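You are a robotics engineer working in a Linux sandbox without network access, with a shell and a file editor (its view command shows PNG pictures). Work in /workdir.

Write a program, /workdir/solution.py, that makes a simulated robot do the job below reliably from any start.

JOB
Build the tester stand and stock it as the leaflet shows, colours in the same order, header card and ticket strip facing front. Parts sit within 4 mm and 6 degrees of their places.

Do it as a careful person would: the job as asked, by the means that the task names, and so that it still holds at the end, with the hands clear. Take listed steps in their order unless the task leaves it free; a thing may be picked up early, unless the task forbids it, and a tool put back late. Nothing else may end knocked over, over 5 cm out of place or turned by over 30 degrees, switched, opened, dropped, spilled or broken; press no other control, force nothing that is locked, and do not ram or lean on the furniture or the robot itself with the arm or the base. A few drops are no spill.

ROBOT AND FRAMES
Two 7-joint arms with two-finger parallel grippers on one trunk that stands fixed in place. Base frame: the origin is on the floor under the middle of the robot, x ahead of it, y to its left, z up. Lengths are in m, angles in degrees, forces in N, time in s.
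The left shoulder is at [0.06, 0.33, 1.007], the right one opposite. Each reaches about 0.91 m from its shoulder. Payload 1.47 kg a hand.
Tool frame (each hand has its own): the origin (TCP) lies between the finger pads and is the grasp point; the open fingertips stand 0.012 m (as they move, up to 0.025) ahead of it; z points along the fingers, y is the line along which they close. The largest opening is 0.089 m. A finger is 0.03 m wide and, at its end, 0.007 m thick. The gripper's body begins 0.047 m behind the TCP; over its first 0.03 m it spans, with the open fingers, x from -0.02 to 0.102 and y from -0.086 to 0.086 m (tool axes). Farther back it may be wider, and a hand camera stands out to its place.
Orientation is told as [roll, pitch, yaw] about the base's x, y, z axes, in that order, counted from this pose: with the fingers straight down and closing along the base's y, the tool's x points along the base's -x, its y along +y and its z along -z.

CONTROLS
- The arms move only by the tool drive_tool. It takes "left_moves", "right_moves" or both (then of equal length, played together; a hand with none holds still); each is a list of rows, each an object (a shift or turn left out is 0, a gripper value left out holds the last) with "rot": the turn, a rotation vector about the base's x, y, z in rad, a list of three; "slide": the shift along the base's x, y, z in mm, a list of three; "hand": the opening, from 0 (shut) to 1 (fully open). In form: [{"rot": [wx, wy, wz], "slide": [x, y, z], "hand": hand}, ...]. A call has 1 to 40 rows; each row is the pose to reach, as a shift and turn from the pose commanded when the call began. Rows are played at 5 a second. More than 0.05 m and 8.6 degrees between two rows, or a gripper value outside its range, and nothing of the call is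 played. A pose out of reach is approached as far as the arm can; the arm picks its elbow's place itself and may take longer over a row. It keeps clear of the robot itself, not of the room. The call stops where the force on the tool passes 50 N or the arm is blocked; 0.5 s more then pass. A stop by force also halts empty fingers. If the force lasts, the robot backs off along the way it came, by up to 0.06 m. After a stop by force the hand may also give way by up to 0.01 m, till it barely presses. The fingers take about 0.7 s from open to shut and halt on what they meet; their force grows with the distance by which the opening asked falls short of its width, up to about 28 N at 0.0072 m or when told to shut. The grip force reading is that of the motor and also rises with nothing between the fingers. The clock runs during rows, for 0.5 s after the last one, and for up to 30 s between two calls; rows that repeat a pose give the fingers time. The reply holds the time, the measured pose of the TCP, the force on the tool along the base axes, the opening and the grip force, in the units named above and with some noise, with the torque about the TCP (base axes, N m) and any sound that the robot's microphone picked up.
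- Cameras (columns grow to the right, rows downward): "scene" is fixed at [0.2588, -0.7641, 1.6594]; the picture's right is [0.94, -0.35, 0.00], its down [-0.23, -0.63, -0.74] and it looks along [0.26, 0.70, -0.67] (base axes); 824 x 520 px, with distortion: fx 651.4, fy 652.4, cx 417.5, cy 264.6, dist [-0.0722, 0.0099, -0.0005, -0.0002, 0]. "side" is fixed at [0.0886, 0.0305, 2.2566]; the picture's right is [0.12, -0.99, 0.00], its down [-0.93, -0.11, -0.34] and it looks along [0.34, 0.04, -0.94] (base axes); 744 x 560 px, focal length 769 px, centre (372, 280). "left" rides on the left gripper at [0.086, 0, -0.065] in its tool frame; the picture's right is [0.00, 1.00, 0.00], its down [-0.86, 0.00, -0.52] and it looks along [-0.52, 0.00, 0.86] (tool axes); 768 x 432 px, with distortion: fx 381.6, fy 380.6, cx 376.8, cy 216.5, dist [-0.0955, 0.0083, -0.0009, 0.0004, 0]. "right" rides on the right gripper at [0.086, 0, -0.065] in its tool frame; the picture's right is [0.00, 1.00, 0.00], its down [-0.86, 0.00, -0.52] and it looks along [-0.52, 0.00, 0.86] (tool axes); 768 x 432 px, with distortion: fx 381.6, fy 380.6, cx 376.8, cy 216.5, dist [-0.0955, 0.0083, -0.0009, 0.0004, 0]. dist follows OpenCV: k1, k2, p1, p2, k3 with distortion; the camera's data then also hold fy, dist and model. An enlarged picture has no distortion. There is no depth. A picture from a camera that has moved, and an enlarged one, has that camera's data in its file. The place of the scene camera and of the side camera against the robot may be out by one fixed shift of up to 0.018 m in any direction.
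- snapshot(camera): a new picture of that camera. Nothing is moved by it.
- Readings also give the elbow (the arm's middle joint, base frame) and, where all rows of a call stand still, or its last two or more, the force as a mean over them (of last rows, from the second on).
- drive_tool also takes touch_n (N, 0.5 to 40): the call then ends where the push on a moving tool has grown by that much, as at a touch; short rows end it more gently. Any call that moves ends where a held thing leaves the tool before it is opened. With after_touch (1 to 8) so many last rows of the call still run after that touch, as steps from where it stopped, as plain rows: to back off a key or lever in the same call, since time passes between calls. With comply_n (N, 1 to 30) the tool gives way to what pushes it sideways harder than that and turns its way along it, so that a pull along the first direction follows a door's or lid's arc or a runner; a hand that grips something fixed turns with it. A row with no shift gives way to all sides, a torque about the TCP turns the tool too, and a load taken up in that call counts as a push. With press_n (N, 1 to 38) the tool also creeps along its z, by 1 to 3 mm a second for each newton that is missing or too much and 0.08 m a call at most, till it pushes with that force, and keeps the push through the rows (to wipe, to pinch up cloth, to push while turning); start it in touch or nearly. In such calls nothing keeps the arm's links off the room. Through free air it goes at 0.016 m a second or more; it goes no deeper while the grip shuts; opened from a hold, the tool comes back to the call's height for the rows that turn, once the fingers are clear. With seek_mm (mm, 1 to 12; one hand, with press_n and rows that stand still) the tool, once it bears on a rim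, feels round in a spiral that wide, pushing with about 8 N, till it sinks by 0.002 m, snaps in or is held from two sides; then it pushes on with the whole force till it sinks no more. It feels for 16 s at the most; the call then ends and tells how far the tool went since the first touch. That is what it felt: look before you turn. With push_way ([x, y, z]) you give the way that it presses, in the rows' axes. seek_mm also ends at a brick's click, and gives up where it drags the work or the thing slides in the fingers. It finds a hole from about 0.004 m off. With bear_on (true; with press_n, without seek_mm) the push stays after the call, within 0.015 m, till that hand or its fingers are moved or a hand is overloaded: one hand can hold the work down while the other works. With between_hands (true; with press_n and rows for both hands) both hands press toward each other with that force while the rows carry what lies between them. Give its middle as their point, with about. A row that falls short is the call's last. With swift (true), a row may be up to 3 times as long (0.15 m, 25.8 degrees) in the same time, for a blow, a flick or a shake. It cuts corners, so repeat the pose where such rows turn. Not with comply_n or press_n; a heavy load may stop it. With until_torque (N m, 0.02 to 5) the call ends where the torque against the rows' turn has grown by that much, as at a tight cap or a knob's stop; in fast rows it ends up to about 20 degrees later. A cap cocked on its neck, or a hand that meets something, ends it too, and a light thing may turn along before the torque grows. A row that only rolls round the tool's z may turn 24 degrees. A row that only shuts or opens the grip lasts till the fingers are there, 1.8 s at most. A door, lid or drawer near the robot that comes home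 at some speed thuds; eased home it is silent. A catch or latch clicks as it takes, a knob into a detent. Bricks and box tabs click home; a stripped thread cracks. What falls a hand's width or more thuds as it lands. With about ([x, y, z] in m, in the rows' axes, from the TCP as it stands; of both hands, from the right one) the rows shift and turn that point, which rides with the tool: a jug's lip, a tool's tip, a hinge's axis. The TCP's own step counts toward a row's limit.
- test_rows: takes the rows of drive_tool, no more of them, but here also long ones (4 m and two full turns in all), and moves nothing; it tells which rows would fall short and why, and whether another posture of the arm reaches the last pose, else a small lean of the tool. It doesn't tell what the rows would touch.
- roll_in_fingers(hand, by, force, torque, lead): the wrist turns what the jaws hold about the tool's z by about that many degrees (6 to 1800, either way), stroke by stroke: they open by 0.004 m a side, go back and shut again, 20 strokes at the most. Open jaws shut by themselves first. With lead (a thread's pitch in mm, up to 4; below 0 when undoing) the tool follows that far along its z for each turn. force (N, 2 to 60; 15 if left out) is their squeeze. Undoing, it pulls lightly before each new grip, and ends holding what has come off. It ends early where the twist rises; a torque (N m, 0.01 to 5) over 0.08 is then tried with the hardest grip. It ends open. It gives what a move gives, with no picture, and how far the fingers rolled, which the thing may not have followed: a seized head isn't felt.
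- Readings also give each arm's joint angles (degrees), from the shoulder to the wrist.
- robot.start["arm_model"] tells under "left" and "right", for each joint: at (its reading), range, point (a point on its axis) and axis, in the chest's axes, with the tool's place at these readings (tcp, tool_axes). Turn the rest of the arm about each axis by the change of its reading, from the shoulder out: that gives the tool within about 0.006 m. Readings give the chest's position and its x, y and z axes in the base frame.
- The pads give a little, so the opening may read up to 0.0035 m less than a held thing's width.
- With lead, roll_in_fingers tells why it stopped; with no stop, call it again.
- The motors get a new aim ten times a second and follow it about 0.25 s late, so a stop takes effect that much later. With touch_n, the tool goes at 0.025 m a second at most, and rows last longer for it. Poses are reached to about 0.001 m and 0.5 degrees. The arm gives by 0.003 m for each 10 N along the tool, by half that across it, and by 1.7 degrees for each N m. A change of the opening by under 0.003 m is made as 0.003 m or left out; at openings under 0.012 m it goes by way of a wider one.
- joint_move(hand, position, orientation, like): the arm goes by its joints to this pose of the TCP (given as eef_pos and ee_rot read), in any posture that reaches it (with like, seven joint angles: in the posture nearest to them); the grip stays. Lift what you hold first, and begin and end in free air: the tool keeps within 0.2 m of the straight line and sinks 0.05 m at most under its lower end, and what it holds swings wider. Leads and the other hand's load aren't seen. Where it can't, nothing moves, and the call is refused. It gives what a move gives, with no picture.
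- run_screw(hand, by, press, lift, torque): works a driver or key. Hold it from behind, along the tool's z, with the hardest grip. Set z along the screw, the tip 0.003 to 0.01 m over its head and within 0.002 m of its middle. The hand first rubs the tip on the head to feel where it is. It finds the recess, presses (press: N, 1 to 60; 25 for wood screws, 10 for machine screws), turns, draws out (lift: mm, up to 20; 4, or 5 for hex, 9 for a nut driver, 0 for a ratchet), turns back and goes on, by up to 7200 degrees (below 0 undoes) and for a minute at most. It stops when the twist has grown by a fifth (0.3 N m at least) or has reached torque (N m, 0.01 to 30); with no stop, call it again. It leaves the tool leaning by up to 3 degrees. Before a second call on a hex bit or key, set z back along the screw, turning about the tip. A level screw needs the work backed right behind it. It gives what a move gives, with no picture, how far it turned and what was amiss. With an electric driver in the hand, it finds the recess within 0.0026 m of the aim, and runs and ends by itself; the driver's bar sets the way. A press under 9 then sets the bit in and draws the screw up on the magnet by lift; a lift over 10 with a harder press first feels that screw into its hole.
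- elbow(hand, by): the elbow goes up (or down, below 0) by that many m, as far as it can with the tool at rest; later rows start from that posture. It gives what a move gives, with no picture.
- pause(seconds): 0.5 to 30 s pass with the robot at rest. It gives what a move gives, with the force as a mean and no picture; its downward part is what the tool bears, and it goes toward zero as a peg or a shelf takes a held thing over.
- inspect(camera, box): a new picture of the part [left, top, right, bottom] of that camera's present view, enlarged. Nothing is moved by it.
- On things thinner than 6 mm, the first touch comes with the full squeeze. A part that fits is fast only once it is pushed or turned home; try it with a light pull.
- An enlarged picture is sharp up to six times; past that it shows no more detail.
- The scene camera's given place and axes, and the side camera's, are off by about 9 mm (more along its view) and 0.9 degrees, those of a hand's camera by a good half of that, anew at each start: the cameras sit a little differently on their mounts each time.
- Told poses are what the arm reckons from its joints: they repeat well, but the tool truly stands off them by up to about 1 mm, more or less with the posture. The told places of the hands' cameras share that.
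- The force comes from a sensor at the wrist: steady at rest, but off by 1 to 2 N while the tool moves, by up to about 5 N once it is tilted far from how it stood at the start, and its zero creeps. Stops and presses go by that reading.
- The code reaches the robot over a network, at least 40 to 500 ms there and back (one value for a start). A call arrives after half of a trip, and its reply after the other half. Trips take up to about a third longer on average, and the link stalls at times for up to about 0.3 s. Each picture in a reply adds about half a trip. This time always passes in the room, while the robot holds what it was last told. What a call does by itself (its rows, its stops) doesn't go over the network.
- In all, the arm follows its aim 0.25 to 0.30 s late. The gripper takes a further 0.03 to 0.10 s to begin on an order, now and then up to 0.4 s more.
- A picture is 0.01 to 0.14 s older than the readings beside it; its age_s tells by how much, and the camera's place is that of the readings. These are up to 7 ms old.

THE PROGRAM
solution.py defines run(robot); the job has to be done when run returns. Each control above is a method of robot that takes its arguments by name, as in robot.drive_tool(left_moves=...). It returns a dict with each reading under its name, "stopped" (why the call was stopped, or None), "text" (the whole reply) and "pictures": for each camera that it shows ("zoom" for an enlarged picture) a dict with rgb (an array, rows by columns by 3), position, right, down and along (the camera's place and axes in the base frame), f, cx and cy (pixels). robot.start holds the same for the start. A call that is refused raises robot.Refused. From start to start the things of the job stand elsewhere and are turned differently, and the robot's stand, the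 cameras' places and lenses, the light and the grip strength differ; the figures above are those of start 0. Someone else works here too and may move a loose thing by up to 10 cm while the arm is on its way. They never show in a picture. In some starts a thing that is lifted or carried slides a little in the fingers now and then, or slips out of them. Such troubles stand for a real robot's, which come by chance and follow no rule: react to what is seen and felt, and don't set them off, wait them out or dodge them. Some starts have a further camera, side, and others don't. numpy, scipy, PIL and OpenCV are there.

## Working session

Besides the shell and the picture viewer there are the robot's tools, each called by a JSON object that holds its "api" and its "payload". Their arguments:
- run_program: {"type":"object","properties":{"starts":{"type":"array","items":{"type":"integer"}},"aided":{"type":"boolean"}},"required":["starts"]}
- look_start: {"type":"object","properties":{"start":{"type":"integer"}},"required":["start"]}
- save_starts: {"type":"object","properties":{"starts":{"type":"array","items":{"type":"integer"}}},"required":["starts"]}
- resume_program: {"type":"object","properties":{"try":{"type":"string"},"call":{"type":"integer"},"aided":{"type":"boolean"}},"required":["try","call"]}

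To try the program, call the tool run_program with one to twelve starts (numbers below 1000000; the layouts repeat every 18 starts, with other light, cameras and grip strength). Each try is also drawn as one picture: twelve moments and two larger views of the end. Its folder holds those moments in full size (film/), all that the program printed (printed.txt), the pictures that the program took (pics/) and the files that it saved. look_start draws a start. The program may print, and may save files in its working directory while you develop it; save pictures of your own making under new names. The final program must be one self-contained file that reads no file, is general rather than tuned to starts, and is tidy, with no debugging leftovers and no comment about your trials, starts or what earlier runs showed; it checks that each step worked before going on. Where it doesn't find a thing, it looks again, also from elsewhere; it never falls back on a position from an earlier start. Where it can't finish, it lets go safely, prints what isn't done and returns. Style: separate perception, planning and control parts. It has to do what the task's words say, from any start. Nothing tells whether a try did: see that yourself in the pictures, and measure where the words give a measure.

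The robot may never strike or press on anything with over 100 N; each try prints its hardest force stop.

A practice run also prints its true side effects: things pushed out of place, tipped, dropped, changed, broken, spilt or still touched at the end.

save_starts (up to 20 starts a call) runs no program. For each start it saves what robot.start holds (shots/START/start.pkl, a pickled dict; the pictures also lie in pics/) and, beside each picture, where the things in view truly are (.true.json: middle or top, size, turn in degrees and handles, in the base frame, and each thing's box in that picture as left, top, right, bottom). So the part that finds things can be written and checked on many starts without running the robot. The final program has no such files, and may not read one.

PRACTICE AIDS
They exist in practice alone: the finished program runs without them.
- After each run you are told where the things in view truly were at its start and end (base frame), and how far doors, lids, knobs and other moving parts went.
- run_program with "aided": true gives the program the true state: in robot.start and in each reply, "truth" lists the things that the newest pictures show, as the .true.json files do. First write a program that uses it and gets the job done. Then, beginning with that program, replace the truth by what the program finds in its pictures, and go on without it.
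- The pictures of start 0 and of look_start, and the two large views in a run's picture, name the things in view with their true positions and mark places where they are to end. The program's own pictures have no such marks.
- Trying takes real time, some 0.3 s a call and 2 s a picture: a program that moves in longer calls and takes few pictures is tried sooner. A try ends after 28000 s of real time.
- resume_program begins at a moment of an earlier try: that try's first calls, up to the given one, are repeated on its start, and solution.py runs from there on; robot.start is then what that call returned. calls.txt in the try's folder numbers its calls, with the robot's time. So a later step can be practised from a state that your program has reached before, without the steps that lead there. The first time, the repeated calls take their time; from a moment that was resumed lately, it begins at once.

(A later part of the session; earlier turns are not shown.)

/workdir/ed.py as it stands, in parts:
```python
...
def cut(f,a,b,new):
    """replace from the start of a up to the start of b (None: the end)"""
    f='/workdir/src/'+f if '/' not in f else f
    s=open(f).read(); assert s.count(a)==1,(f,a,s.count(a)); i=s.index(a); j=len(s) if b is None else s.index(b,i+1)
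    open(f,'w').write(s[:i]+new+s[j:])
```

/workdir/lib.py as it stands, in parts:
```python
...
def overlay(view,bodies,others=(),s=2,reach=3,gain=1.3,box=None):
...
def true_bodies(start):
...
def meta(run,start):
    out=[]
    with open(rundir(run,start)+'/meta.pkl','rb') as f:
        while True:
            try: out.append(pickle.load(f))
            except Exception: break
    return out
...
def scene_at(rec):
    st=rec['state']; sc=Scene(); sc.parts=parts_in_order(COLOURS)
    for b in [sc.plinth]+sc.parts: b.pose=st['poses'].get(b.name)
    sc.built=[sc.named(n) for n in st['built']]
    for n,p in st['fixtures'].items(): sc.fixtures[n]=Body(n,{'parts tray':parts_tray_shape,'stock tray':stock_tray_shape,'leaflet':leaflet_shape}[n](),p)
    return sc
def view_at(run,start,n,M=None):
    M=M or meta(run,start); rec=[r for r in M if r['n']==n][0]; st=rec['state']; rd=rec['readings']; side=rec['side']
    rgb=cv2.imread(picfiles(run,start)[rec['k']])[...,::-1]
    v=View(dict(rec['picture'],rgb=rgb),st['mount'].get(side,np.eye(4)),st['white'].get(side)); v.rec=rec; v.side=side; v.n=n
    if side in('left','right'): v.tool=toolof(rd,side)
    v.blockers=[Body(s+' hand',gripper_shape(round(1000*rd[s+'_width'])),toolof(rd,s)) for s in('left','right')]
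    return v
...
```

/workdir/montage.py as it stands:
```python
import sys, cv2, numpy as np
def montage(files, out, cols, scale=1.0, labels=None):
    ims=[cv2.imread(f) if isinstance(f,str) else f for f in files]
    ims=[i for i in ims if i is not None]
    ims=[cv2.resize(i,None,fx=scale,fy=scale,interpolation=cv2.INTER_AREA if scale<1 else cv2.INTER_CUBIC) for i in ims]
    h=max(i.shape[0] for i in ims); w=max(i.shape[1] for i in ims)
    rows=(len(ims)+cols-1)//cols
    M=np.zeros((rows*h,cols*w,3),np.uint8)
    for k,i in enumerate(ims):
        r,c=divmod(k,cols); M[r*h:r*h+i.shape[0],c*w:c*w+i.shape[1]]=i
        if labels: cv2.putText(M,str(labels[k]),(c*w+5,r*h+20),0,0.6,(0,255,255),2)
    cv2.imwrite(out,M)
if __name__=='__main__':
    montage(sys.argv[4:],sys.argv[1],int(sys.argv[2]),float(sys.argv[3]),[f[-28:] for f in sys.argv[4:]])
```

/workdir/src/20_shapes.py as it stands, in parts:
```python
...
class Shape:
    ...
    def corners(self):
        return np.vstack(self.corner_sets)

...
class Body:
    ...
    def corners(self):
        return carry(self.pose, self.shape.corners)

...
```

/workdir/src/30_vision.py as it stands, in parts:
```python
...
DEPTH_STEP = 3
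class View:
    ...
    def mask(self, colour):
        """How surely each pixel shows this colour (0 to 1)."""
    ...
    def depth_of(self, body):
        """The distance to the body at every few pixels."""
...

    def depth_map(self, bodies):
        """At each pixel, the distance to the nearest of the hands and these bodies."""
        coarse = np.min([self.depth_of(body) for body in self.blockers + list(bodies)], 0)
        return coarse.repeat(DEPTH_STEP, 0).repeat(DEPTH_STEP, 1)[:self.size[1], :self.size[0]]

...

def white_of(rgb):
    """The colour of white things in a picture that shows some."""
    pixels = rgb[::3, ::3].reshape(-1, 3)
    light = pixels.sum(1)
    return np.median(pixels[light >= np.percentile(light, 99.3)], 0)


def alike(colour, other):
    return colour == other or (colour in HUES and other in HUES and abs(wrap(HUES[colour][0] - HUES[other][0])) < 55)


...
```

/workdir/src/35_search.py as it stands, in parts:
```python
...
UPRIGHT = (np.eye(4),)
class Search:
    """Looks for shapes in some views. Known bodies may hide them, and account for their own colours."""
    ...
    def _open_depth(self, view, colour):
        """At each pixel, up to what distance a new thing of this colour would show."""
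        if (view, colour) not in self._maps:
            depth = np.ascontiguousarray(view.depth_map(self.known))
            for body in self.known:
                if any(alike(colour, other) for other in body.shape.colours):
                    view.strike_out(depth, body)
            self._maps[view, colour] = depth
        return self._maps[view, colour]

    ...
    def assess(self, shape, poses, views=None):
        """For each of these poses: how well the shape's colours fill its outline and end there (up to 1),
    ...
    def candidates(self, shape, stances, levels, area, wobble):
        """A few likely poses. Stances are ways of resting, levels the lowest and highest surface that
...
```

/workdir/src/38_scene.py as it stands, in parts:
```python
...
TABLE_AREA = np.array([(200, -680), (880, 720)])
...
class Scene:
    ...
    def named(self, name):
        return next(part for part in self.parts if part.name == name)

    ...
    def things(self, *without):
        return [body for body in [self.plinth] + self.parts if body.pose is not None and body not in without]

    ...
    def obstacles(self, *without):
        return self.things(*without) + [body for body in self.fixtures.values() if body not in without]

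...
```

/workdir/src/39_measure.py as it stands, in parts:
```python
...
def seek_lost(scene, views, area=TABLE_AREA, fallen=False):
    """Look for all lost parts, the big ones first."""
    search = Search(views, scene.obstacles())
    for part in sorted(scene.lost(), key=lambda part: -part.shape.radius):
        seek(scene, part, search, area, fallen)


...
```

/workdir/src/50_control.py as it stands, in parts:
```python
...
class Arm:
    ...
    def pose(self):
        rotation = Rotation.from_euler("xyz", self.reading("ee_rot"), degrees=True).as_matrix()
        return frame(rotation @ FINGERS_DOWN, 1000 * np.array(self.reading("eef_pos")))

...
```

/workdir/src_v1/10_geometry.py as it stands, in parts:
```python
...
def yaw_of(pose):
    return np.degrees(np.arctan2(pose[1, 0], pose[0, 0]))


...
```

```bash
cd /workdir && cat devhook.py lib.py t16.py build.sh tail.sh ed.py; ls runs view | head -80
```

```text
# appended to development builds only
import pickle as _pk, os as _os, time as _tm, traceback as _tb
_LOG=open('log.txt','w'); _RAW=open('raw.txt','w'); _META=open('meta.pkl','wb')
def log(*a): print('[%d]'%_count[0],*a,file=_LOG,flush=True)
np.set_printoptions(precision=2,suppress=True,linewidth=170)
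def keep(name,obj): _pk.dump(obj,open(name+'.pkl','wb'))
_call=Rig.call; _count=[0]; _job=[None]; _truth={}; _npic=[0]
def _state():
    j=_job[0]
    if j is None: return None
    s=j.scene
    return dict(poses={b.name:b.pose for b in [s.plinth]+s.parts},built=[p.name for p in s.built],fixtures={n:b.pose for n,b in s.fixtures.items()},
                held={a.side:a.held and a.held.name for a in j.rig.arms},in_hand={a.side:a.in_hand for a in j.rig.arms},white={a.side:a.white for a in j.rig.arms},
                mount={a.side:a.mount for a in j.rig.arms},aim={a.side:a.aim for a in j.rig.arms})
def _logged(self,control,**kw):
    before=_state()
    r=_call(self,control,**kw); _count[0]+=1
    if control not in('snapshot','inspect'):
        print('#',_count[0],control,{k:(len(v),v[-1]) if k.endswith('moves') else v for k,v in kw.items()},file=_RAW); print(r['text'].split('truth')[0][:1500],file=_RAW,flush=True)
        extra=[l for l in r['text'].split('truth')[0].split('\n') if l and not l.startswith(('t:','left_','right_','chest','left joints','right joints','stopped in row')) or l.startswith('stopped in row') and 'as much as was asked' not in l]
        if extra: log('   >>',' | '.join(extra)[:260])
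    T=r.get('truth') or []
    if isinstance(T,dict): T=T.get('things',[])
    rec=dict(n=_count[0],control=control,state=before,readings={k:v for k,v in self.readings.items() if k not in('pictures','text','arm_model','truth')},truth=T)
    if r.get('pictures'):
        _truth['now']=T; rec['k']=_npic[0]; _npic[0]+=1; rec['side']=kw['camera']
        rec['picture']={k:v for k,v in next(iter(r['pictures'].values())).items() if k!='rgb'}
    _pk.dump(rec,_META); _META.flush()
    return r
Rig.call=_logged
_init=Job.__init__
def _init2(self,robot): _init(self,robot); _job[0]=self
Job.__init__=_init2
_TN={'plinth':'plinth','riser':'riser','left side':'stand side','right side':'stand side','low shelf':'small-hole','high shelf':'large-hole','ticket strip':'strip','header card':'header'}
def vs_truth(b):
    key=_TN.get(b.name) or b.name.replace(' bottle',' tester').replace(' balm',' lip')
    c=[t for t in _truth.get('now',[]) if key in t['name']]
    if not c or b.pose is None: return ''
    t=min(c,key=lambda t:np.linalg.norm(1000*np.array(t['centre'])-b.middle()))
    return 'T[%.1f %.1f %.1f] t%s'%(*(b.middle()-1000*np.array(t['centre'])),t['tilt'])
def wrap_method(cls,name,before=None,after=None):
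    f=getattr(cls,name)
    def g(self,*a,**k):
        if before: before(self,*a,**k)
        r=f(self,*a,**k)
        if after: after(self,r,*a,**k)
        return r
    setattr(cls,name,g)
def six(p): return '[%.1f %.1f %.1f|%.1f %.1f %.1f]'%(*p[:3,3],*np.degrees(Rotation.from_matrix(p[:3,:3]).as_rotvec()))
_last={}
def _gauged(L,share,arm,part,*a,**k):
    s=L.scene; ih=''
    if arm.held: ih='dh '+six(inverse(_last['ih'])@arm.in_hand)
    log('  gauge'+'*'*bool(k.get('thorough')),part.name,'off',six(inverse(s.place_of(part))@part.pose),'share %.2f/%.2f'%(share,_last['sh']['plinth']),ih,'ds %.1f'%distance(_last['pl'],s.plinth.pose),vs_truth(part),'w%.1f'%arm.opening)
def _pre(L,arm,*a,**k): _last['ih']=arm.in_hand; _last['pl']=L.scene.plinth.pose
wrap_method(Lookout,'gauge',_pre,_gauged)
wrap_method(Job,'pick',lambda j,p,*a,**k:log('PICK',p.name,None if p.pose is None else p.pose[:3,3].round(1),'t',j.rig.readings['t']))
wrap_method(Job,'seat',lambda j,a,p,*r,**k:log('SEAT',p.name,a.side,'w%.1f'%a.opening,'hand',six(a.in_hand)))
wrap_method(Job,'recover',lambda j,s,n:log('RECOVER',s and s.name,n))
wrap_method(Job,'set_down',lambda j,a:log('SETDOWN',a.held.name))
wrap_method(Lookout,'revise',lambda L,p:log('  revise',np.round(p)))
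wrap_method(Lookout,'search_table',lambda L:log('  search_table',[p.name for p in L.scene.lost()]))
wrap_method(Lookout,'calibrate',None,lambda j,r,*a,**k:log('calibrated',[six(a.mount) for a in j.rig.arms],'table %.2f'%j.scene.table))
wrap_method(Lookout,'survey',None,lambda j,r:log('survey',[(p.name,None) for p in j.scene.parts if p.pose is None]))
wrap_method(Arm,'feel_to',None,lambda a,r,g,*x,**k:r and log('  touch',a.side,'short by',(a.pose[:3,3]-g[:3,3]).round(2),a.reading('wrist_force')))
wrap_method(Job,'line_up',None,lambda j,r,a,p:log('  lined',six(inverse(j.scene.place_of(p))@p.pose)))
wrap_method(Search,'polish',None,lambda s,r,*a,**k:_last.__setitem__('merit',r[1]))
wrap_method(Search,'find',None,lambda s,r,p,st,lv,*a,**k:_last.setdefault('finds',[]).append('%.2f'%r[1]))
def wrap_function(name,after,before=None):
    f=globals()[name]
    def g(*a,**k):
        b=before(*a,**k) if before else None
        r=f(*a,**k); after(r,b,*a,**k); return r
    globals()[name]=g
wrap_function('confirm',lambda r,old,s,p,v,*a,**k:(len(v)==1 or not r) and log('  confirm',p.name,r,'m%.2f'%_last['merit'],six(inverse(old)@p.pose),vs_truth(p)),lambda s,p,*a,**k:p.pose)
wrap_function('seek',lambda r,b,s,p,se,ar,fallen:(fallen or p.pose is None) and log('  seek',p.name,_last['finds'],None if p.pose is None else '%s tilt %.0f yaw %.0f'%(p.middle().round(),tilt_of(p.pose),yaw_of(p.pose)),vs_truth(p)),lambda *a:_last.__setitem__('finds',[]))
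wrap_function('seek_stand',lambda r,old,s,v:log('  stand',r,six(inverse(old)@s.plinth.pose),vs_truth(s.plinth)),lambda s,v:s.plinth.pose)
wrap_function('refit_stand',lambda r,b,*a,**k:_last.__setitem__('sh',r))
wrap_function('ink_on',lambda r,b,p,*a:log('  ink',p.name,r))
_Tinit=Trouble.__init__
def _T2(self,*a): _Tinit(self,*a); log('!! TROUBLE',*a)
Trouble.__init__=_T2
_run=run
def run(robot):
    try: _run(robot); log('END t',_job[0].rig.readings['t'],'cpu %.0f'%_tm.process_time())
    except Exception: log('CRASH',_tb.format_exc())
"""offline: exec the source parts"""
import glob,pickle,sys,os
for _f in sorted(glob.glob('/workdir/src/*.py')):
    exec(compile(open(_f).read(),_f,'exec'))
np.set_printoptions(precision=2,suppress=True,linewidth=160)
def overlay(view,bodies,others=(),s=2,reach=3,gain=1.3,box=None):
    im=(255*(view.rgb[...,::-1]/255)**(1/gain)).astype(np.uint8)
    im=cv2.resize(im,None,fx=s,fy=s,interpolation=cv2.INTER_CUBIC)
    for b in bodies:
        P,n,c=visible_edges(view,b,list(bodies)+list(others))
        if not len(P): continue
        off=find_edges(view,P,n,c,reach); uv=(view.project(P)+.5)*s-.5
        for q,o in zip(uv,off):
            col=(255,0,255) if np.isnan(o) else (0,255,0) if abs(o)<.5 else (0,255,255) if abs(o)<1 else (0,0,255)
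            cv2.circle(im,(int(q[0]*16),int(q[1]*16)),14,col,-1,cv2.LINE_AA,4)
    if box: im=im[int(box[1]*s):int(box[3]*s),int(box[0]*s):int(box[2]*s)]
    return im
from montage import montage
def load(run,n):
    d=pickle.load(open(glob.glob(f'/workdir/runs/{run:03d}_*/c{n:04d}.pkl')[0],'rb')); return d
def toolof(rd,side): return frame(Rotation.from_euler('xyz',rd[side+'_ee_rot'],degrees=True).as_matrix()@FINGERS_DOWN,1000*np.array(rd[side+'_eef_pos']))
def loadview(run,n,side=None,mount=None):
    d=load(run,n); name,pic=next(iter(d['pictures'].items())); rd=d['readings']
    if side is None: side=min(('left','right'),key=lambda s:np.linalg.norm(np.array(rd[s+'_eef_pos'])-pic['position']))
    v=View(pic,(d['mount'][side] if mount is None else mount) if name in('left','right','zoom') else np.eye(4)); v.side=side; v.data=d; v.tool=toolof(rd,side)
    v.blockers=[Body(s+' hand',gripper_shape(1000*rd[s+'_width']),toolof(rd,s)) for s in('left','right')]
    return v
def calls(run): return sorted(int(f[-8:-4]) for f in glob.glob(f'/workdir/runs/{run:03d}_*/c[0-9]*.pkl'))
def bgr(v): return v.rgb[...,::-1].astype(np.uint8).copy()
def rundir(run,start): return f'/workdir/runs/{run:03d}_start{start}'
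def views_of(run,start,mount=None):
    out=[]
    for f in sorted(glob.glob(rundir(run,start)+'/c[0-9]*.pkl')):
        out.append(view_from(f,mount))
    return out
def view_from(f,mount=None):
    d=pickle.load(open(f,'rb')); name,pic=next(iter(d['pictures'].items())); rd=d['readings']
    side=min(('left','right'),key=lambda s:np.linalg.norm(np.array(rd[s+'_eef_pos'])-pic['position']))
    v=View(pic,(d['mount'][side] if mount is None else mount[side])); v.side=side; v.data=d; v.tool=toolof(rd,side); v.n=int(f[-8:-4])
    v.blockers=[Body(s+' hand',gripper_shape(1000*rd[s+'_width']),toolof(rd,s)) for s in('left','right')]
    return v
def true_bodies(start):
    import json
    T={}
    for f in glob.glob(f'/workdir/shots/{start%18}/pics/*.true.json'):
        for t in json.load(open(f))['things']: T[(t['name'],round(t['centre'][1],2))]=t
    out=[]
    for (n,_),t in T.items():
        c=1000*np.array(t['centre']); pose=flat(c[0],c[1],1000*t['foot_top_z'][0],t['yaw'])
        if 'plinth' in n: b=Body('plinth',plinth_shape(),pose)
        elif 'side' in n: b=Body('side%d'%len(out),side_shape(),pose@turn(Z,-90))
        elif 'riser' in n: b=Body('riser',block_shape(180,34,33,'wood',20),pose)
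        elif 'small' in n: b=Body('low shelf',shelf_shape(21.7),pose)
        elif 'large' in n: b=Body('high shelf',shelf_shape(28),pose)
        elif 'header' in n: b=Body('header',header_shape(),pose)
        elif 'strip' in n: b=Body('strip',block_shape(120,4,32,'gold',12),pose)
        elif 'bottle' in n: b=Body(n.split()[0]+' bottle',bottle_shape(n.split()[0]),pose)
        else: b=Body(n.split()[0]+' balm',balm_shape(n.split()[0]),pose)
        out.append(b)
    return out
def meta(run,start):
    out=[]
    with open(rundir(run,start)+'/meta.pkl','rb') as f:
        while True:
            try: out.append(pickle.load(f))
            except Exception: break
    return out
def picfiles(run,start): return [f for f in sorted(glob.glob(rundir(run,start)+'/pics/*.png'),key=lambda f:int(os.path.basename(f).split('_')[0])) if not os.path.basename(f).startswith('000_')]
def scene_at(rec):
    st=rec['state']; sc=Scene(); sc.parts=parts_in_order(COLOURS)
    for b in [sc.plinth]+sc.parts: b.pose=st['poses'].get(b.name)
    sc.built=[sc.named(n) for n in st['built']]
    for n,p in st['fixtures'].items(): sc.fixtures[n]=Body(n,{'parts tray':parts_tray_shape,'stock tray':stock_tray_shape,'leaflet':leaflet_shape}[n](),p)
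    return sc
def view_at(run,start,n,M=None):
    M=M or meta(run,start); rec=[r for r in M if r['n']==n][0]; st=rec['state']; rd=rec['readings']; side=rec['side']
    rgb=cv2.imread(picfiles(run,start)[rec['k']])[...,::-1]
    v=View(dict(rec['picture'],rgb=rgb),st['mount'].get(side,np.eye(4)),st['white'].get(side)); v.rec=rec; v.side=side; v.n=n
    if side in('left','right'): v.tool=toolof(rd,side)
    v.blockers=[Body(s+' hand',gripper_shape(round(1000*rd[s+'_width'])),toolof(rd,s)) for s in('left','right')]
    return v
def show(run,start,ns,out='view/a.png',cols=2,over=True,s=1):
    M=meta(run,start); ims=[]
    for n in ns:
        v=view_at(run,start,n,M); later=[r for r in M if r['n']>n and 'k' not in r]; sc=scene_at(later[0] if later else v.rec)
        im=overlay(v,sc.things(),s=s) if over else bgr(v)
        if im.shape[0]>500*s: im=cv2.resize(im,None,fx=500*s/im.shape[0],fy=500*s/im.shape[0],interpolation=cv2.INTER_AREA)
        ims.append(im)
    montage(ims,out,cols,1.0,ns)
def regauge(run,start,n,name,reaches=(3,1.5,1),M=None):
    """n: number of the second picture of a gauge"""
    M=M or meta(run,start); V=[view_at(run,start,k,M) for k in (n-1,n)]; sc=scene_at(V[0].rec); part=sc.named(name)
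    held=V[0].rec['state']['held'][V[0].side]
    sh=refit_stand(sc,V,reaches,part,V[0].tool@shift(z=PAD_MIDDLE) if held else None)
    return sc,part,V,sh
def crop(v,part,things,pad=25,h=480,over=True):
    px=v.project(part.corners()); lo=np.clip(px.min(0)-pad,0,v.size); hi=np.clip(px.max(0)+pad,0,v.size); s=h/(hi[1]-lo[1])
    s=min(s,760/(hi[0]-lo[0]))
    return overlay(v,things if over else [],s=s,box=(*lo,*hi),gain=1.2)
from lib import *
import time
for st in (3,5):
    M=meta(18,st); pics=[r['n'] for r in M if 'k' in r and r['n']<29]
    V=[view_at(18,st,n,M) for n in pics]
    rec=[r for r in M if r['n']==40][0]; sc=scene_at(rec)
    for v in V: v.pose=v.told@rec['state']['mount'][v.side]; v.white=rec['state']['white'][v.side]
    V=V[:10]
    sc.plinth.pose=[r for r in M if r['n']==30][0]['state']['poses']['plinth']
    old={p.name:p.pose for p in sc.parts}
    for p in sc.parts: p.pose=None
    sc.fixtures={'leaflet':sc.fixtures['leaflet']}
    f=Search.find; ms=[]
    def g(self,*a,**k):
        r=f(self,*a,**k); ms.append(round(r[1],2)); return r
    Search.find=g
    t=time.time(); seek_lost(sc,V); print('time',time.time()-t,ms); Search.find=f
    print([None if p.pose is None else round(float(np.linalg.norm(p.middle()-carry(old[p.name],p.shape.middle))),1) for p in sc.parts])
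for st,n,name in((3,214,'green bottle'),(8,220,'green bottle'),(5,73,'right side'),(7,31,'plinth')):
    v=view_at(18,st,n); sc=scene_at(v.rec); part=sc.plinth if name=='plinth' else sc.named(name)
    t=time.time(); p,m=Search([v],sc.obstacles(part)).polish(part,leanings(part),(4,4,.3),(.7,.7,3),(6,3,1.5),1.1); print(name,m,tilt_of(p),time.time()-t)
for n,name in((393,'ticket strip'),(403,'ticket strip'),(415,'header card'),(426,'header card')):
    v=view_at(18,6,n); sc=scene_at([r for r in meta(18,6) if r['n']==n+1][0]); print(name,ink_on(sc.named(name),v,sc.obstacles(sc.named(name))))
#!/bin/bash
# build.sh            -> final solution.py ; build.sh exp.py -> development build with that file appended
cd /workdir
if [ -z "$1" ]; then cat src/*.py > solution.py; elif [ "$1" = dev ]; then cat src/*.py devhook.py > solution.py; else cat src/*.py devhook.py "$@" > solution.py; fi
python3 -c "import ast;ast.parse(open('solution.py').read())" && wc -l solution.py
#!/bin/bash
# tail.sh run n : last n lines of each log, without tracebacks
for d in runs/$(printf %03d $1)_start*; do echo "== $d"; grep -v '^  File\|^    \|^ *~\|^ *\^\|Traceback' $d/log.txt | tail -${2:-6} | cut -c1-${3:-190}; done
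def sub(f,a,b):
    f='/workdir/src/'+f if '/' not in f else f
    s=open(f).read(); assert s.count(a)==1,(f,a,s.count(a)); open(f,'w').write(s.replace(a,b))
def cut(f,a,b,new):
    """replace from the start of a up to the start of b (None: the end)"""
    f='/workdir/src/'+f if '/' not in f else f
    s=open(f).read(); assert s.count(a)==1,(f,a,s.count(a)); i=s.index(a); j=len(s) if b is None else s.index(b,i+1)
    open(f,'w').write(s[:i]+new+s[j:])
runs:
002_start0
003_start0
004_start13
005_start13
006_start13
007_start13
008_start10
009_start10
010_start10
011_start10
012_start0
012_start2
013_start19
013_start21
013_start22
013_start23
013_start24
013_start25
013_start28
013_start31
013_start34
013_start35
014_start0
014_start1
014_start10
014_start4
015_start1
016_start1
016_start10
017_start0
017_start10
017_start4
018_start2
018_start3
018_start5
018_start6
018_start7
018_start8

view:
a.png
m1.png
m2.png
m3.png
```

View /workdir/start0/pics/000_scene.png

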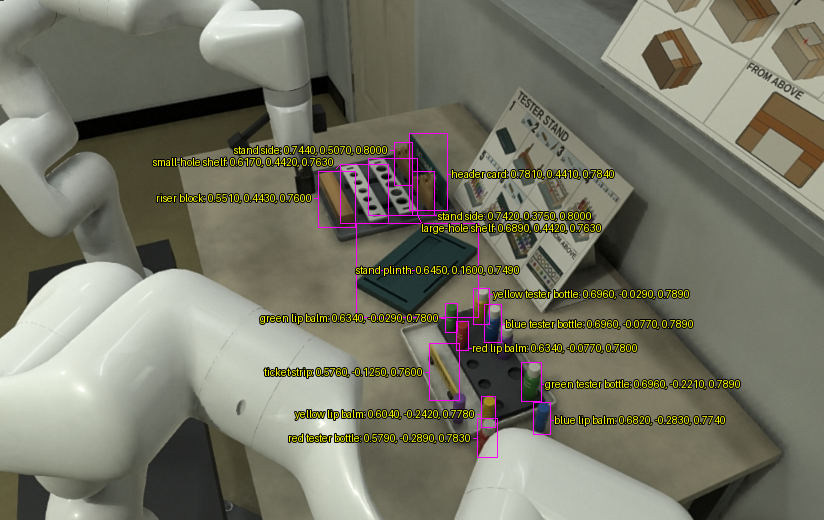

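```bash
cd /workdir && cat > t17.py <<'EOF'
from lib import *
import time
st=3
M=meta(18,st); pics=[r['n'] for r in M if 'k' in r and r['n']<29]
V=[view_at(18,st,n,M) for n in pics]
rec=[r for r in M if r['n']==40][0]; sc=scene_at(rec)
for v in V: v.pose=v.told@rec['state']['mount'][v.side]; v.white=rec['state']['white'][v.side]
V=V[:10]
sc.plinth.pose=[r for r in M if r['n']==30][0]['state']['poses']['plinth']
old={p.name:p.pose for p in sc.parts}
for p in sc.parts: p.pose=None
sc.fixtures={'leaflet':sc.fixtures['leaflet']}
seek_lost(sc,V)
for p in sc.parts[:5]: print(p.name,p.pose[:3,3],yaw_of(p.pose),old[p.name][:3,3],yaw_of(old[p.name]))
for b in true_bodies(3): print(b.name,b.pose[:3,3],yaw_of(b.pose))
montage([overlay(v,sc.things(),s=1) for v in V[:6]],'view/a.png',2,1.0,list(range(6)))
EOF
python3 t17.py
```

```text
riser [440.2  319.75 740.26] 74.05455023980743 [440.19 319.82 740.33] -105.9627032815047
right side [747.37 282.17 745.45] -179.2838318469841 [745.89 414.36 745.07] -179.20360862528784
left side [745.8  414.37 745.24] -179.1467649474822 [747.39 282.13 745.41] -179.27654718571003
low shelf [845.79  57.04 743.85] 90.48288166921675 [620.3  346.49 761.64] 90.75640085667084
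high shelf [692.74 347.69 761.04] 90.7471846575245 [692.75 347.69 761.02] 90.74073478971286
plinth [569.  90. 740.] 175.0
side1 [744. 414. 744.] -178.99999999999997
side2 [746. 282. 744.] -178.99999999999997
riser [439. 319. 740.] 74.0
low shelf [619. 346. 760.] -89.00000000000001
high shelf [691. 347. 760.] -89.00000000000001
header [782. 348. 744.] -89.00000000000001
strip [ 576. -225.  744.] -89.99999999999999
red bottle [ 696. -273.  746.] -89.99999999999999
red balm [ 634. -177.  746.] -89.99999999999999
yellow bottle [ 696. -129.  746.] -89.99999999999999
yellow balm [ 572. -319.  744.] 35.0
green bottle [ 696. -321.  746.] -89.99999999999999
green balm [ 593. -381.  740.] -50.00000000000001
blue bottle [ 644. -373.  740.] 99.0
blue balm [ 595. -119.  744.] -155.0
```

View /workdir/view/a.png

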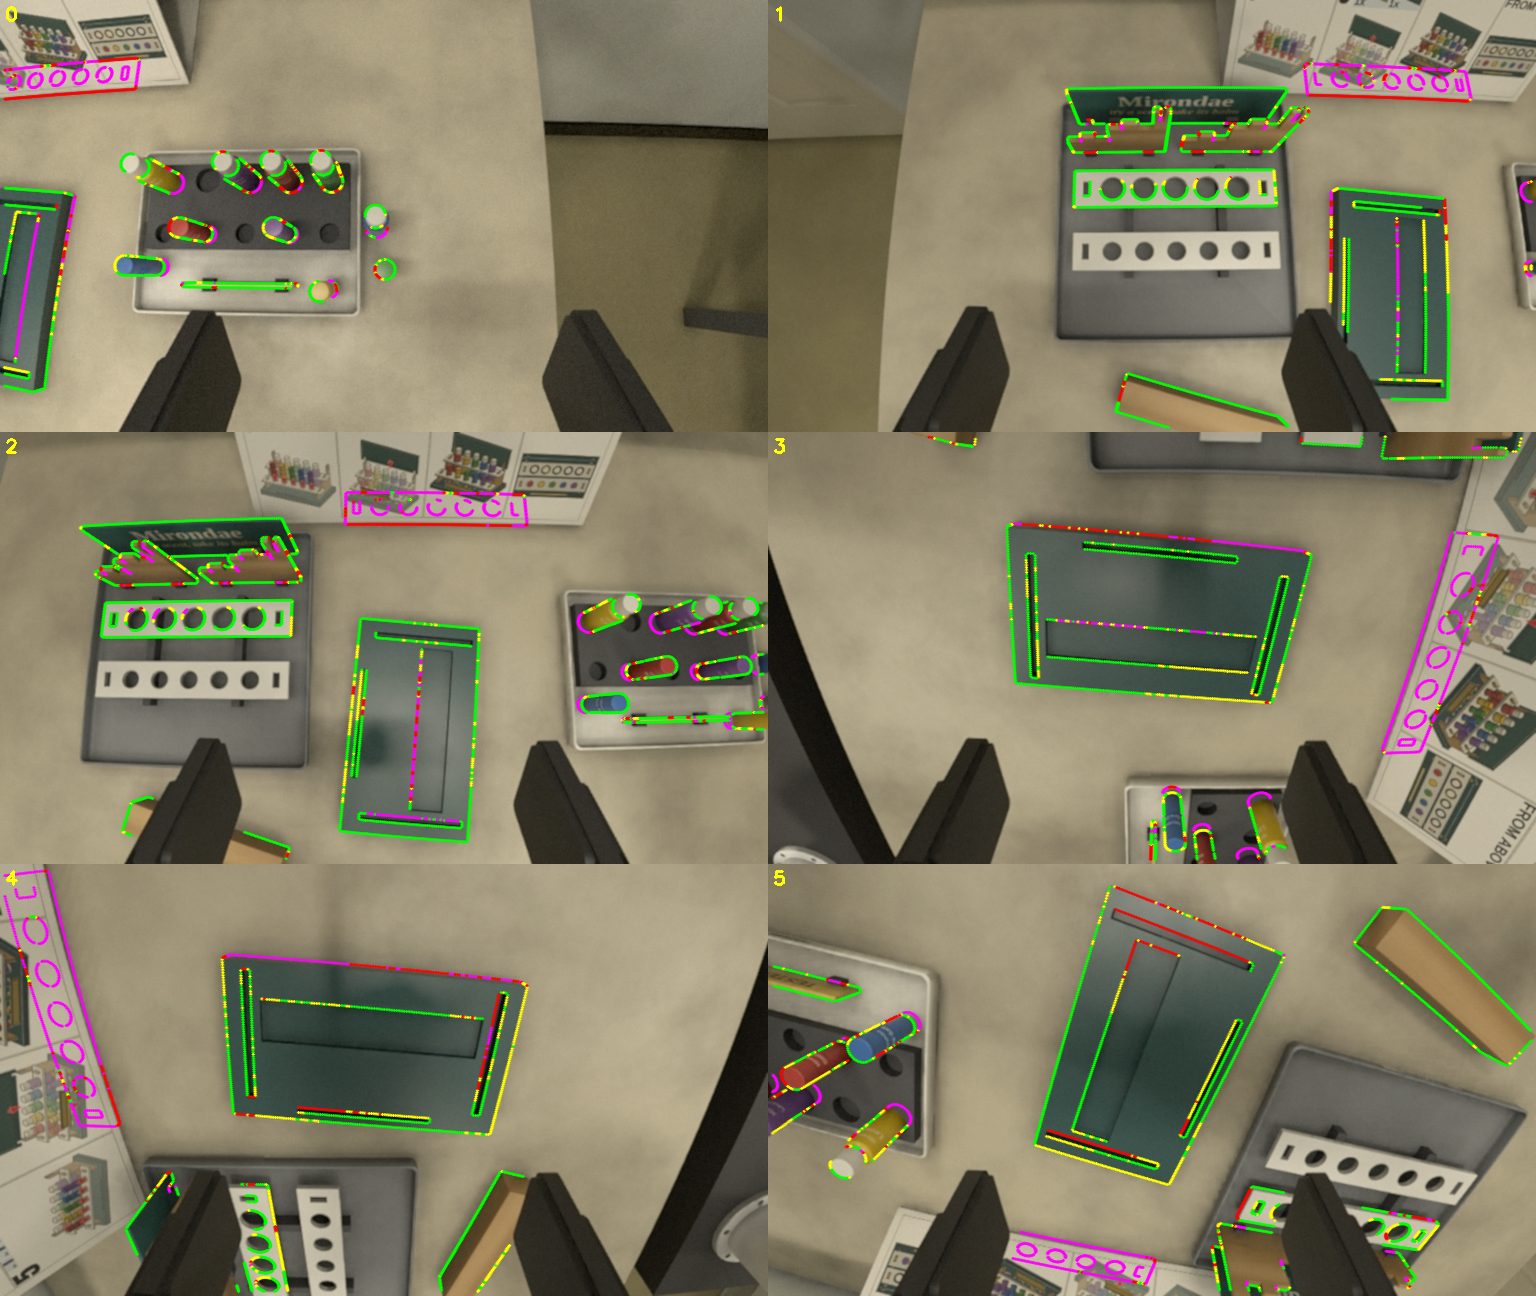

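```bash
cd /workdir && cat > t17.py <<'EOF'
from lib import *
import time
st=3
M=meta(18,st); pics=[r['n'] for r in M if 'k' in r and r['n']<29]
V=[view_at(18,st,n,M) for n in pics]
rec=[r for r in M if r['n']==40][0]; sc=scene_at(rec)
for v in V: v.pose=v.told@rec['state']['mount'][v.side]; v.white=rec['state']['white'][v.side]
V=V[:10]
sc.plinth.pose=[r for r in M if r['n']==30][0]['state']['poses']['plinth']
old={p.name:p.pose for p in sc.parts}
for p in sc.parts: p.pose=None
sc.fixtures={'leaflet':sc.fixtures['leaflet']}
print(sc.fixtures['leaflet'].pose, sc.fixtures['leaflet'].corners())
s=Search(V,sc.obstacles()); p=sc.named('low shelf')
print(s.assess(p.shape,old['low shelf'][None]), [s.assess(p.shape,old['low shelf'][None],[v]) for v in V])
c=s.candidates(p.shape,UPRIGHT,(740,762),TABLE_AREA,0)
for q in c: print(q[:3,3],yaw_of(q),s.assess(p.shape,q[None]))
ims=[]
for v in V[:6]:
    m=v.mask('white'); d=s._open_depth(v,'white')>0
    ims.append(np.dstack([m*255,m*255*d,m*255*d]).astype(np.uint8))
montage(ims,'view/a.png',3,.6,list(range(6)))
EOF
python3 t17.py
```

```text
[[  0.01   1.     0.   854.57]
 [ -1.     0.01   0.   -75.95]
 [  0.     0.     1.   792.04]
 [  0.     0.     0.     1.  ]] [[ 818.36  293.79  741.99]
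 [ 971.07  294.93 1017.49]
 [ 831.48  293.89  734.72]
 [ 984.19  295.02 1010.22]
 [ 821.56 -136.2   741.99]
 [ 974.27 -135.06 1017.49]
 [ 834.68 -136.1   734.72]
 [ 987.39 -134.96 1010.22]]
(array([0.85]), array([5.63])) [(array([0.]), array([0.])), (array([0.79]), array([1.])), (array([0.74]), array([1.])), (array([0.]), array([0.])), (array([0.64]), array([0.75])), (array([0.67]), array([0.84])), (array([0.56]), array([0.47])), (array([0.57]), array([0.75])), (array([0.]), array([0.])), (array([0.68]), array([0.81]))]
[845.76 -14.31 752.21] -88.59133993411525 (array([0.81]), array([1.13]))
[847.25  63.2  749.24] 90.21693898080403 (array([0.8]), array([1.38]))
[847.52  20.7  749.25] 90.02606995026319 (array([0.8]), array([1.28]))
```

View /workdir/view/a.png

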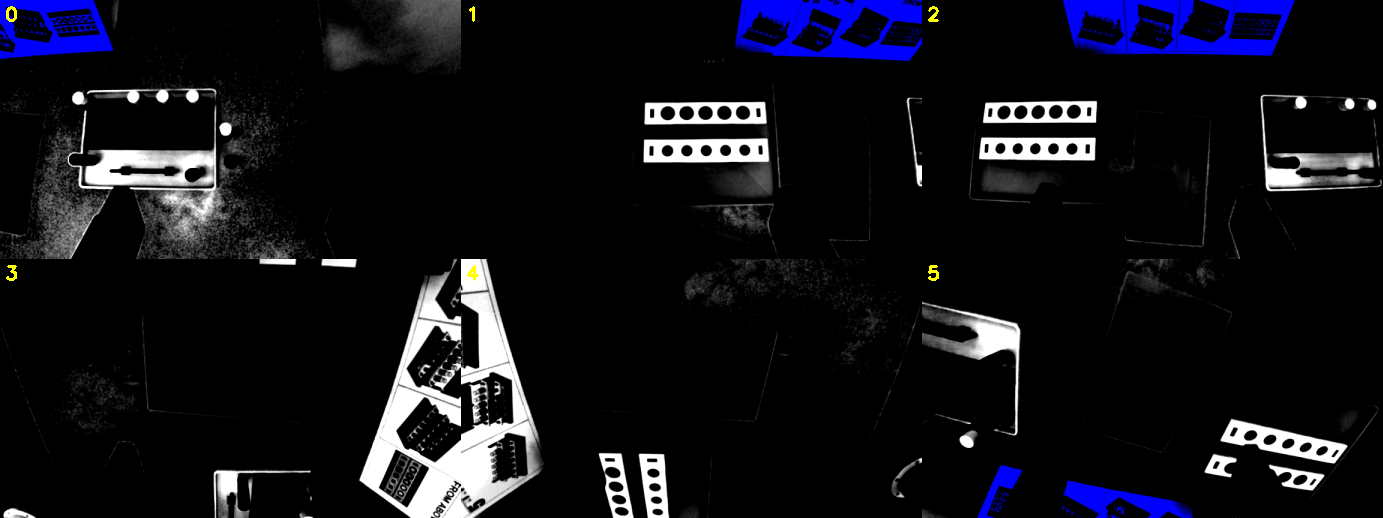

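```bash
cd /workdir && python3 - <<'EOF'
from ed import *
cut('30_vision.py','    def depth_map(self, bodies):','def white_of(','''    def depth_map(self, bodies, struck=()):
        """At each pixel, the distance to the nearest of the hands and these bodies; 0 on those struck out."""
        coarse = np.min([self.depth_of(body) for body in self.blockers + list(bodies)], 0)
        for body in struck:
            coarse[np.isfinite(self.depth_of(body))] = 0
        return coarse.repeat(DEPTH_STEP, 0).repeat(DEPTH_STEP, 1)[:self.size[1], :self.size[0]]


''')
cut('35_search.py','            depth = np.ascontiguousarray','        return self._maps[view, colour]','''            struck = [body for body in self.known if any(alike(colour, other) for other in body.shape.colours)]
            self._maps[view, colour] = view.depth_map(self.known, struck)
''')
EOF
grep -n strike src/*; python3 t16.py; ./build.sh dev
```

```text
time 14.768860816955566 [np.float64(0.89), np.float64(1.3), np.float64(1.32), np.float64(1.42), np.float64(1.11), np.float64(1.08), np.float64(0.95), np.float64(0.99), np.float64(0.92), np.float64(0.92), np.float64(0.99), np.float64(1.01), np.float64(1.17), np.float64(1.12), np.float64(1.05), np.float64(0.73), np.float64(1.22)]
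[0.1, 132.1, 132.1, 0.0, 0.0, 0.0, 2.9, 0.1, 0.0, 0.1, 0.1, 0.3, 1.0, 0.3, 0.3, 0.0, 0.2]
time 14.117250680923462 [np.float64(0.83), np.float64(1.33), np.float64(1.33), np.float64(1.33), np.float64(1.17), np.float64(1.1), np.float64(0.85), np.float64(0.87), np.float64(0.88), np.float64(1.1), np.float64(0.99), np.float64(1.0), np.float64(1.11), np.float64(1.03), np.float64(1.2), np.float64(0.87), np.float64(1.2)]
[0.1, 0.1, 0.0, 0.0, 0.0, 0.0, 0.1, 0.1, 0.0, 0.0, 0.0, 0.0, 0.0, 0.2, 0.2, 0.1, 0.0]
green bottle 0.6399677562402325 0.6567162595394455 0.12256884574890137
green bottle 0.615611859415689 0.4298327066543041 0.11400175094604492
right side 0.7102373114606719 4.963876627033168 0.21772170066833496
plinth 0.9936896927209584 0.15901032452354372 0.1312425136566162
ticket strip (np.True_, np.float64(0.06138392857142857), np.float64(0.6085700757575757))
ticket strip (np.True_, np.float64(0.17857142857142858), np.float64(0.678739161849711))
header card (np.True_, np.float64(0.24290062350403357), np.float64(0.48822764598540147))
header card (np.True_, np.float64(0.23504478916320734), np.float64(0.5354497815579105))
2200 solution.py
```

{"api": "run_program", "payload": {"starts": [2,3,5,7], "aided": true}}

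```text
start 2: the program ran to its end; ended at 936 s after 479 calls; force stops 0; side effects: none; picture: runs/019_start2/film.png
truly, at the start (base frame, m): stand plinth middle [0.623, -0.019, 0.749], turned 9.0 degrees; stand side middle [0.773, 0.312, 0.8], turned -89.0 degrees; stand side middle [0.775, 0.18, 0.8], turned -89.0 degrees; riser block middle [0.582, 0.242, 0.76], turned -89.0 degrees; small-hole shelf middle [0.648, 0.244, 0.763], turned -89.0 degrees; large-hole shelf middle [0.72, 0.245, 0.763], turned -89.0 degrees; header card middle [0.811, 0.247, 0.784], turned -89.0 degrees; ticket strip middle [0.626, -0.325, 0.76], turned -90.0 degrees; red tester bottle middle [0.746, -0.373, 0.789], turned -90.0 degrees; red lip balm middle [0.684, -0.277, 0.78], turned -90.0 degrees; yellow tester bottle middle [0.746, -0.229, 0.789], turned -90.0 degrees; yellow lip balm middle [0.65, -0.484, 0.774], turned -78.0 degrees; green tester bottle middle [0.703, -0.477, 0.783], turned -111.0 degrees; green lip balm middle [0.609, -0.424, 0.778], turned -3.0 degrees; blue tester bottle middle [0.746, -0.277, 0.789], turned -90.0 degrees; blue lip balm middle [0.651, -0.392, 0.778], turned -5.0 degrees
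truly, at the end (base frame, m): stand plinth middle [0.43, -0.043, 0.749], turned -90.0 degrees; stand side middle [0.436, 0.059, 0.802], turned 0.0 degrees; stand side middle [0.437, -0.145, 0.802], turned 0.0 degrees; riser block middle [0.452, -0.044, 0.768], turned -90.0 degrees; small-hole shelf middle [0.404, -0.043, 0.787], turned -90.0 degrees; large-hole shelf middle [0.452, -0.043, 0.821], turned -90.0 degrees; header card middle [0.486, -0.042, 0.866], turned -90.0 degrees; ticket strip middle [0.37, -0.043, 0.764], turned -90.0 degrees; red tester bottle middle [0.453, 0.028, 0.828], turned -36.0 degrees; red lip balm middle [0.403, 0.029, 0.792], turned -54.0 degrees; yellow tester bottle middle [0.453, -0.007, 0.828], turned -66.0 degrees; yellow lip balm middle [0.403, -0.007, 0.792], turned -15.0 degrees; green tester bottle middle [0.453, -0.043, 0.828], turned -57.0 degrees; green lip balm middle [0.403, -0.043, 0.792], turned 46.0 degrees; blue tester bottle middle [0.453, -0.079, 0.828], turned -68.0 degrees; blue lip balm middle [0.404, -0.079, 0.792], turned 34.0 degrees
The stand is built and stocked.

start 3: the program ran to its end; ended at 808 s after 491 calls; force stops 0; side effects: none; picture: runs/019_start3/film.png
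truly, at the start (base frame, m): stand plinth middle [0.569, 0.09, 0.749], turned 175.0 degrees; stand side middle [0.744, 0.414, 0.8], turned -89.0 degrees; stand side middle [0.746, 0.282, 0.8], turned -89.0 degrees; riser block middle [0.439, 0.319, 0.756], turned 74.0 degrees; small-hole shelf middle [0.619, 0.346, 0.763], turned -89.0 degrees; large-hole shelf middle [0.691, 0.347, 0.763], turned -89.0 degrees; header card middle [0.782, 0.348, 0.784], turned -89.0 degrees; ticket strip middle [0.576, -0.225, 0.76], turned -90.0 degrees; red tester bottle middle [0.696, -0.273, 0.789], turned -90.0 degrees; red lip balm middle [0.634, -0.177, 0.78], turned -90.0 degrees; yellow tester bottle middle [0.696, -0.129, 0.789], turned -90.0 degrees; yellow lip balm middle [0.572, -0.319, 0.778], turned 35.0 degrees; green tester bottle middle [0.696, -0.321, 0.789], turned -90.0 degrees; green lip balm middle [0.593, -0.381, 0.774], turned -50.0 degrees; blue tester bottle middle [0.644, -0.373, 0.783], turned 99.0 degrees; blue lip balm middle [0.595, -0.119, 0.778], turned -155.0 degrees
truly, at the end (base frame, m): stand plinth middle [0.4, 0.04, 0.749], turned -90.0 degrees; stand side middle [0.406, -0.063, 0.802], turned 0.0 degrees; stand side middle [0.407, 0.142, 0.802], turned 0.0 degrees; riser block middle [0.422, 0.04, 0.768], turned 90.0 degrees; small-hole shelf middle [0.374, 0.04, 0.787], turned -90.0 degrees; large-hole shelf middle [0.422, 0.039, 0.821], turned -90.0 degrees; header card middle [0.455, 0.018, 0.844], turned -90.0 degrees; ticket strip middle [0.341, 0.04, 0.764], turned -90.0 degrees; red tester bottle middle [0.423, 0.112, 0.828], turned -44.0 degrees; red lip balm middle [0.374, 0.113, 0.792], turned -56.0 degrees; yellow tester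 bottle middle [0.423, 0.076, 0.828], turned -56.0 degrees; yellow lip balm middle [0.373, 0.077, 0.792], turned 78.0 degrees; green tester bottle middle [0.423, 0.04, 0.828], turned -41.0 degrees; green lip balm middle [0.373, 0.041, 0.792], turned 2.0 degrees; blue tester bottle middle [0.423, 0.004, 0.828], turned 144.0 degrees; blue lip balm middle [0.373, 0.004, 0.792], turned -124.0 degrees
Trouble: the low shelf slipped out of the fingers.
The stand is built and stocked.

start 5: the program ran to its end; ended at 858 s after 467 calls; force stops 0; side effects: none; picture: runs/019_start5/film.png
truly, at the start (base frame, m): stand plinth middle [0.692, 0.007, 0.749], turned -165.0 degrees; stand side middle [0.784, 0.36, 0.8], turned -87.0 degrees; stand side middle [0.792, 0.229, 0.8], turned -87.0 degrees; riser block middle [0.596, 0.283, 0.76], turned -87.0 degrees; small-hole shelf middle [0.662, 0.287, 0.763], turned -87.0 degrees; large-hole shelf middle [0.734, 0.291, 0.763], turned -87.0 degrees; header card middle [0.825, 0.297, 0.784], turned -87.0 degrees; ticket strip middle [0.626, -0.275, 0.76], turned -90.0 degrees; red tester bottle middle [0.746, -0.323, 0.789], turned -90.0 degrees; red lip balm middle [0.655, -0.19, 0.778], turned -70.0 degrees; yellow tester bottle middle [0.746, -0.179, 0.789], turned -90.0 degrees; yellow lip balm middle [0.621, -0.373, 0.778], turned 114.0 degrees; green tester bottle middle [0.655, -0.436, 0.783], turned 83.0 degrees; green lip balm middle [0.606, -0.164, 0.778], turned -21.0 degrees; blue tester bottle middle [0.746, -0.227, 0.789], turned -90.0 degrees; blue lip balm middle [0.708, -0.433, 0.774], turned -97.0 degrees
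truly, at the end (base frame, m): stand plinth middle [0.431, 0.011, 0.749], turned -91.0 degrees; stand side middle [0.436, -0.091, 0.802], turned -1.0 degrees; stand side middle [0.438, 0.114, 0.802], turned -1.0 degrees; riser block middle [0.453, 0.011, 0.768], turned -91.0 degrees; small-hole shelf middle [0.404, 0.012, 0.787], turned -91.0 degrees; large-hole shelf middle [0.453, 0.011, 0.821], turned -90.0 degrees; header card middle [0.486, -0.01, 0.844], turned -91.0 degrees; ticket strip middle [0.371, 0.012, 0.764], turned -91.0 degrees; red tester bottle middle [0.454, 0.083, 0.828], turned -38.0 degrees; red lip balm middle [0.404, 0.084, 0.792], turned -32.0 degrees; yellow tester bottle middle [0.454, 0.047, 0.828], turned -64.0 degrees; yellow lip balm middle [0.404, 0.047, 0.792], turned 169.0 degrees; green tester bottle middle [0.453, 0.011, 0.828], turned 132.0 degrees; green lip balm middle [0.403, 0.012, 0.792], turned 9.0 degrees; blue tester bottle middle [0.453, -0.026, 0.828], turned -54.0 degrees; blue lip balm middle [0.403, -0.024, 0.792], turned -40.0 degrees
The stand is built and stocked.

start 7: the program ran to its end; ended at 810 s after 512 calls; force stops 0; side effects: show ticket is still touched; picture: runs/019_start7/film.png
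truly, at the start (base frame, m): stand plinth middle [0.56, 0.068, 0.749], turned -137.0 degrees; stand side middle [0.736, 0.42, 0.8], turned -91.0 degrees; stand side middle [0.733, 0.288, 0.8], turned -91.0 degrees; riser block middle [0.542, 0.358, 0.76], turned -91.0 degrees; small-hole shelf middle [0.608, 0.356, 0.763], turned -91.0 degrees; large-hole shelf middle [0.68, 0.355, 0.763], turned -91.0 degrees; header card middle [0.772, 0.353, 0.784], turned -91.0 degrees; ticket strip middle [0.576, -0.225, 0.76], turned -90.0 degrees; red tester bottle middle [0.688, -0.391, 0.783], turned 53.0 degrees; red lip balm middle [0.566, -0.12, 0.778], turned -46.0 degrees; yellow tester bottle middle [0.696, -0.129, 0.789], turned -90.0 degrees; yellow lip balm middle [0.618, -0.389, 0.774], turned 123.0 degrees; green tester bottle middle [0.696, -0.321, 0.789], turned -90.0 degrees; green lip balm middle [0.698, -0.269, 0.78], turned 98.0 degrees; blue tester bottle middle [0.696, -0.177, 0.789], turned -90.0 degrees; blue lip balm middle [0.605, -0.246, 0.778], turned -140.0 degrees
truly, at the end (base frame, m): stand plinth middle [0.4, 0.06, 0.749], turned -91.0 degrees; stand side middle [0.405, -0.042, 0.802], turned -1.0 degrees; stand side middle [0.407, 0.162, 0.802], turned 0.0 degrees; riser block middle [0.422, 0.059, 0.768], turned -91.0 degrees; small-hole shelf middle [0.374, 0.061, 0.787], turned -91.0 degrees; large-hole shelf middle [0.422, 0.06, 0.821], turned -91.0 degrees; header card middle [0.752, 0.353, 0.784], turned -91.0 degrees; ticket strip middle [0.449, -0.38, 0.943], turned -94.0 degrees; red tester bottle middle [0.422, 0.133, 0.828], turned 105.0 degrees; red lip balm middle [0.375, 0.133, 0.792], turned -13.0 degrees; yellow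 tester bottle middle [0.422, 0.096, 0.828], turned -54.0 degrees; yellow lip balm middle [0.374, 0.097, 0.792], turned -171.0 degrees; green tester bottle middle [0.422, 0.061, 0.828], turned -36.0 degrees; green lip balm middle [0.374, 0.061, 0.792], turned 137.0 degrees; blue tester bottle middle [0.421, 0.025, 0.828], turned -54.0 degrees; blue lip balm middle [0.373, 0.025, 0.792], turned -105.0 degrees
Trouble: the ticket strip did not go in.
Trouble: the right arm was stopped: it fell short.
Trouble: the right arm was stopped: it fell short.
Trouble: the right arm was stopped: it fell short.
Trouble: the right arm was stopped: it fell short.
Trouble: the right arm was stopped: it fell short.
Trouble: the left arm was stopped: it fell short.
Trouble: the right arm was stopped: it fell short.
Trouble: the right arm was stopped: it fell short.
Trouble: the right arm was stopped: it fell short.
Trouble: the right arm was stopped: it fell short.
Trouble: the right arm was stopped: it fell short.
Not done: ticket strip, header card.
```

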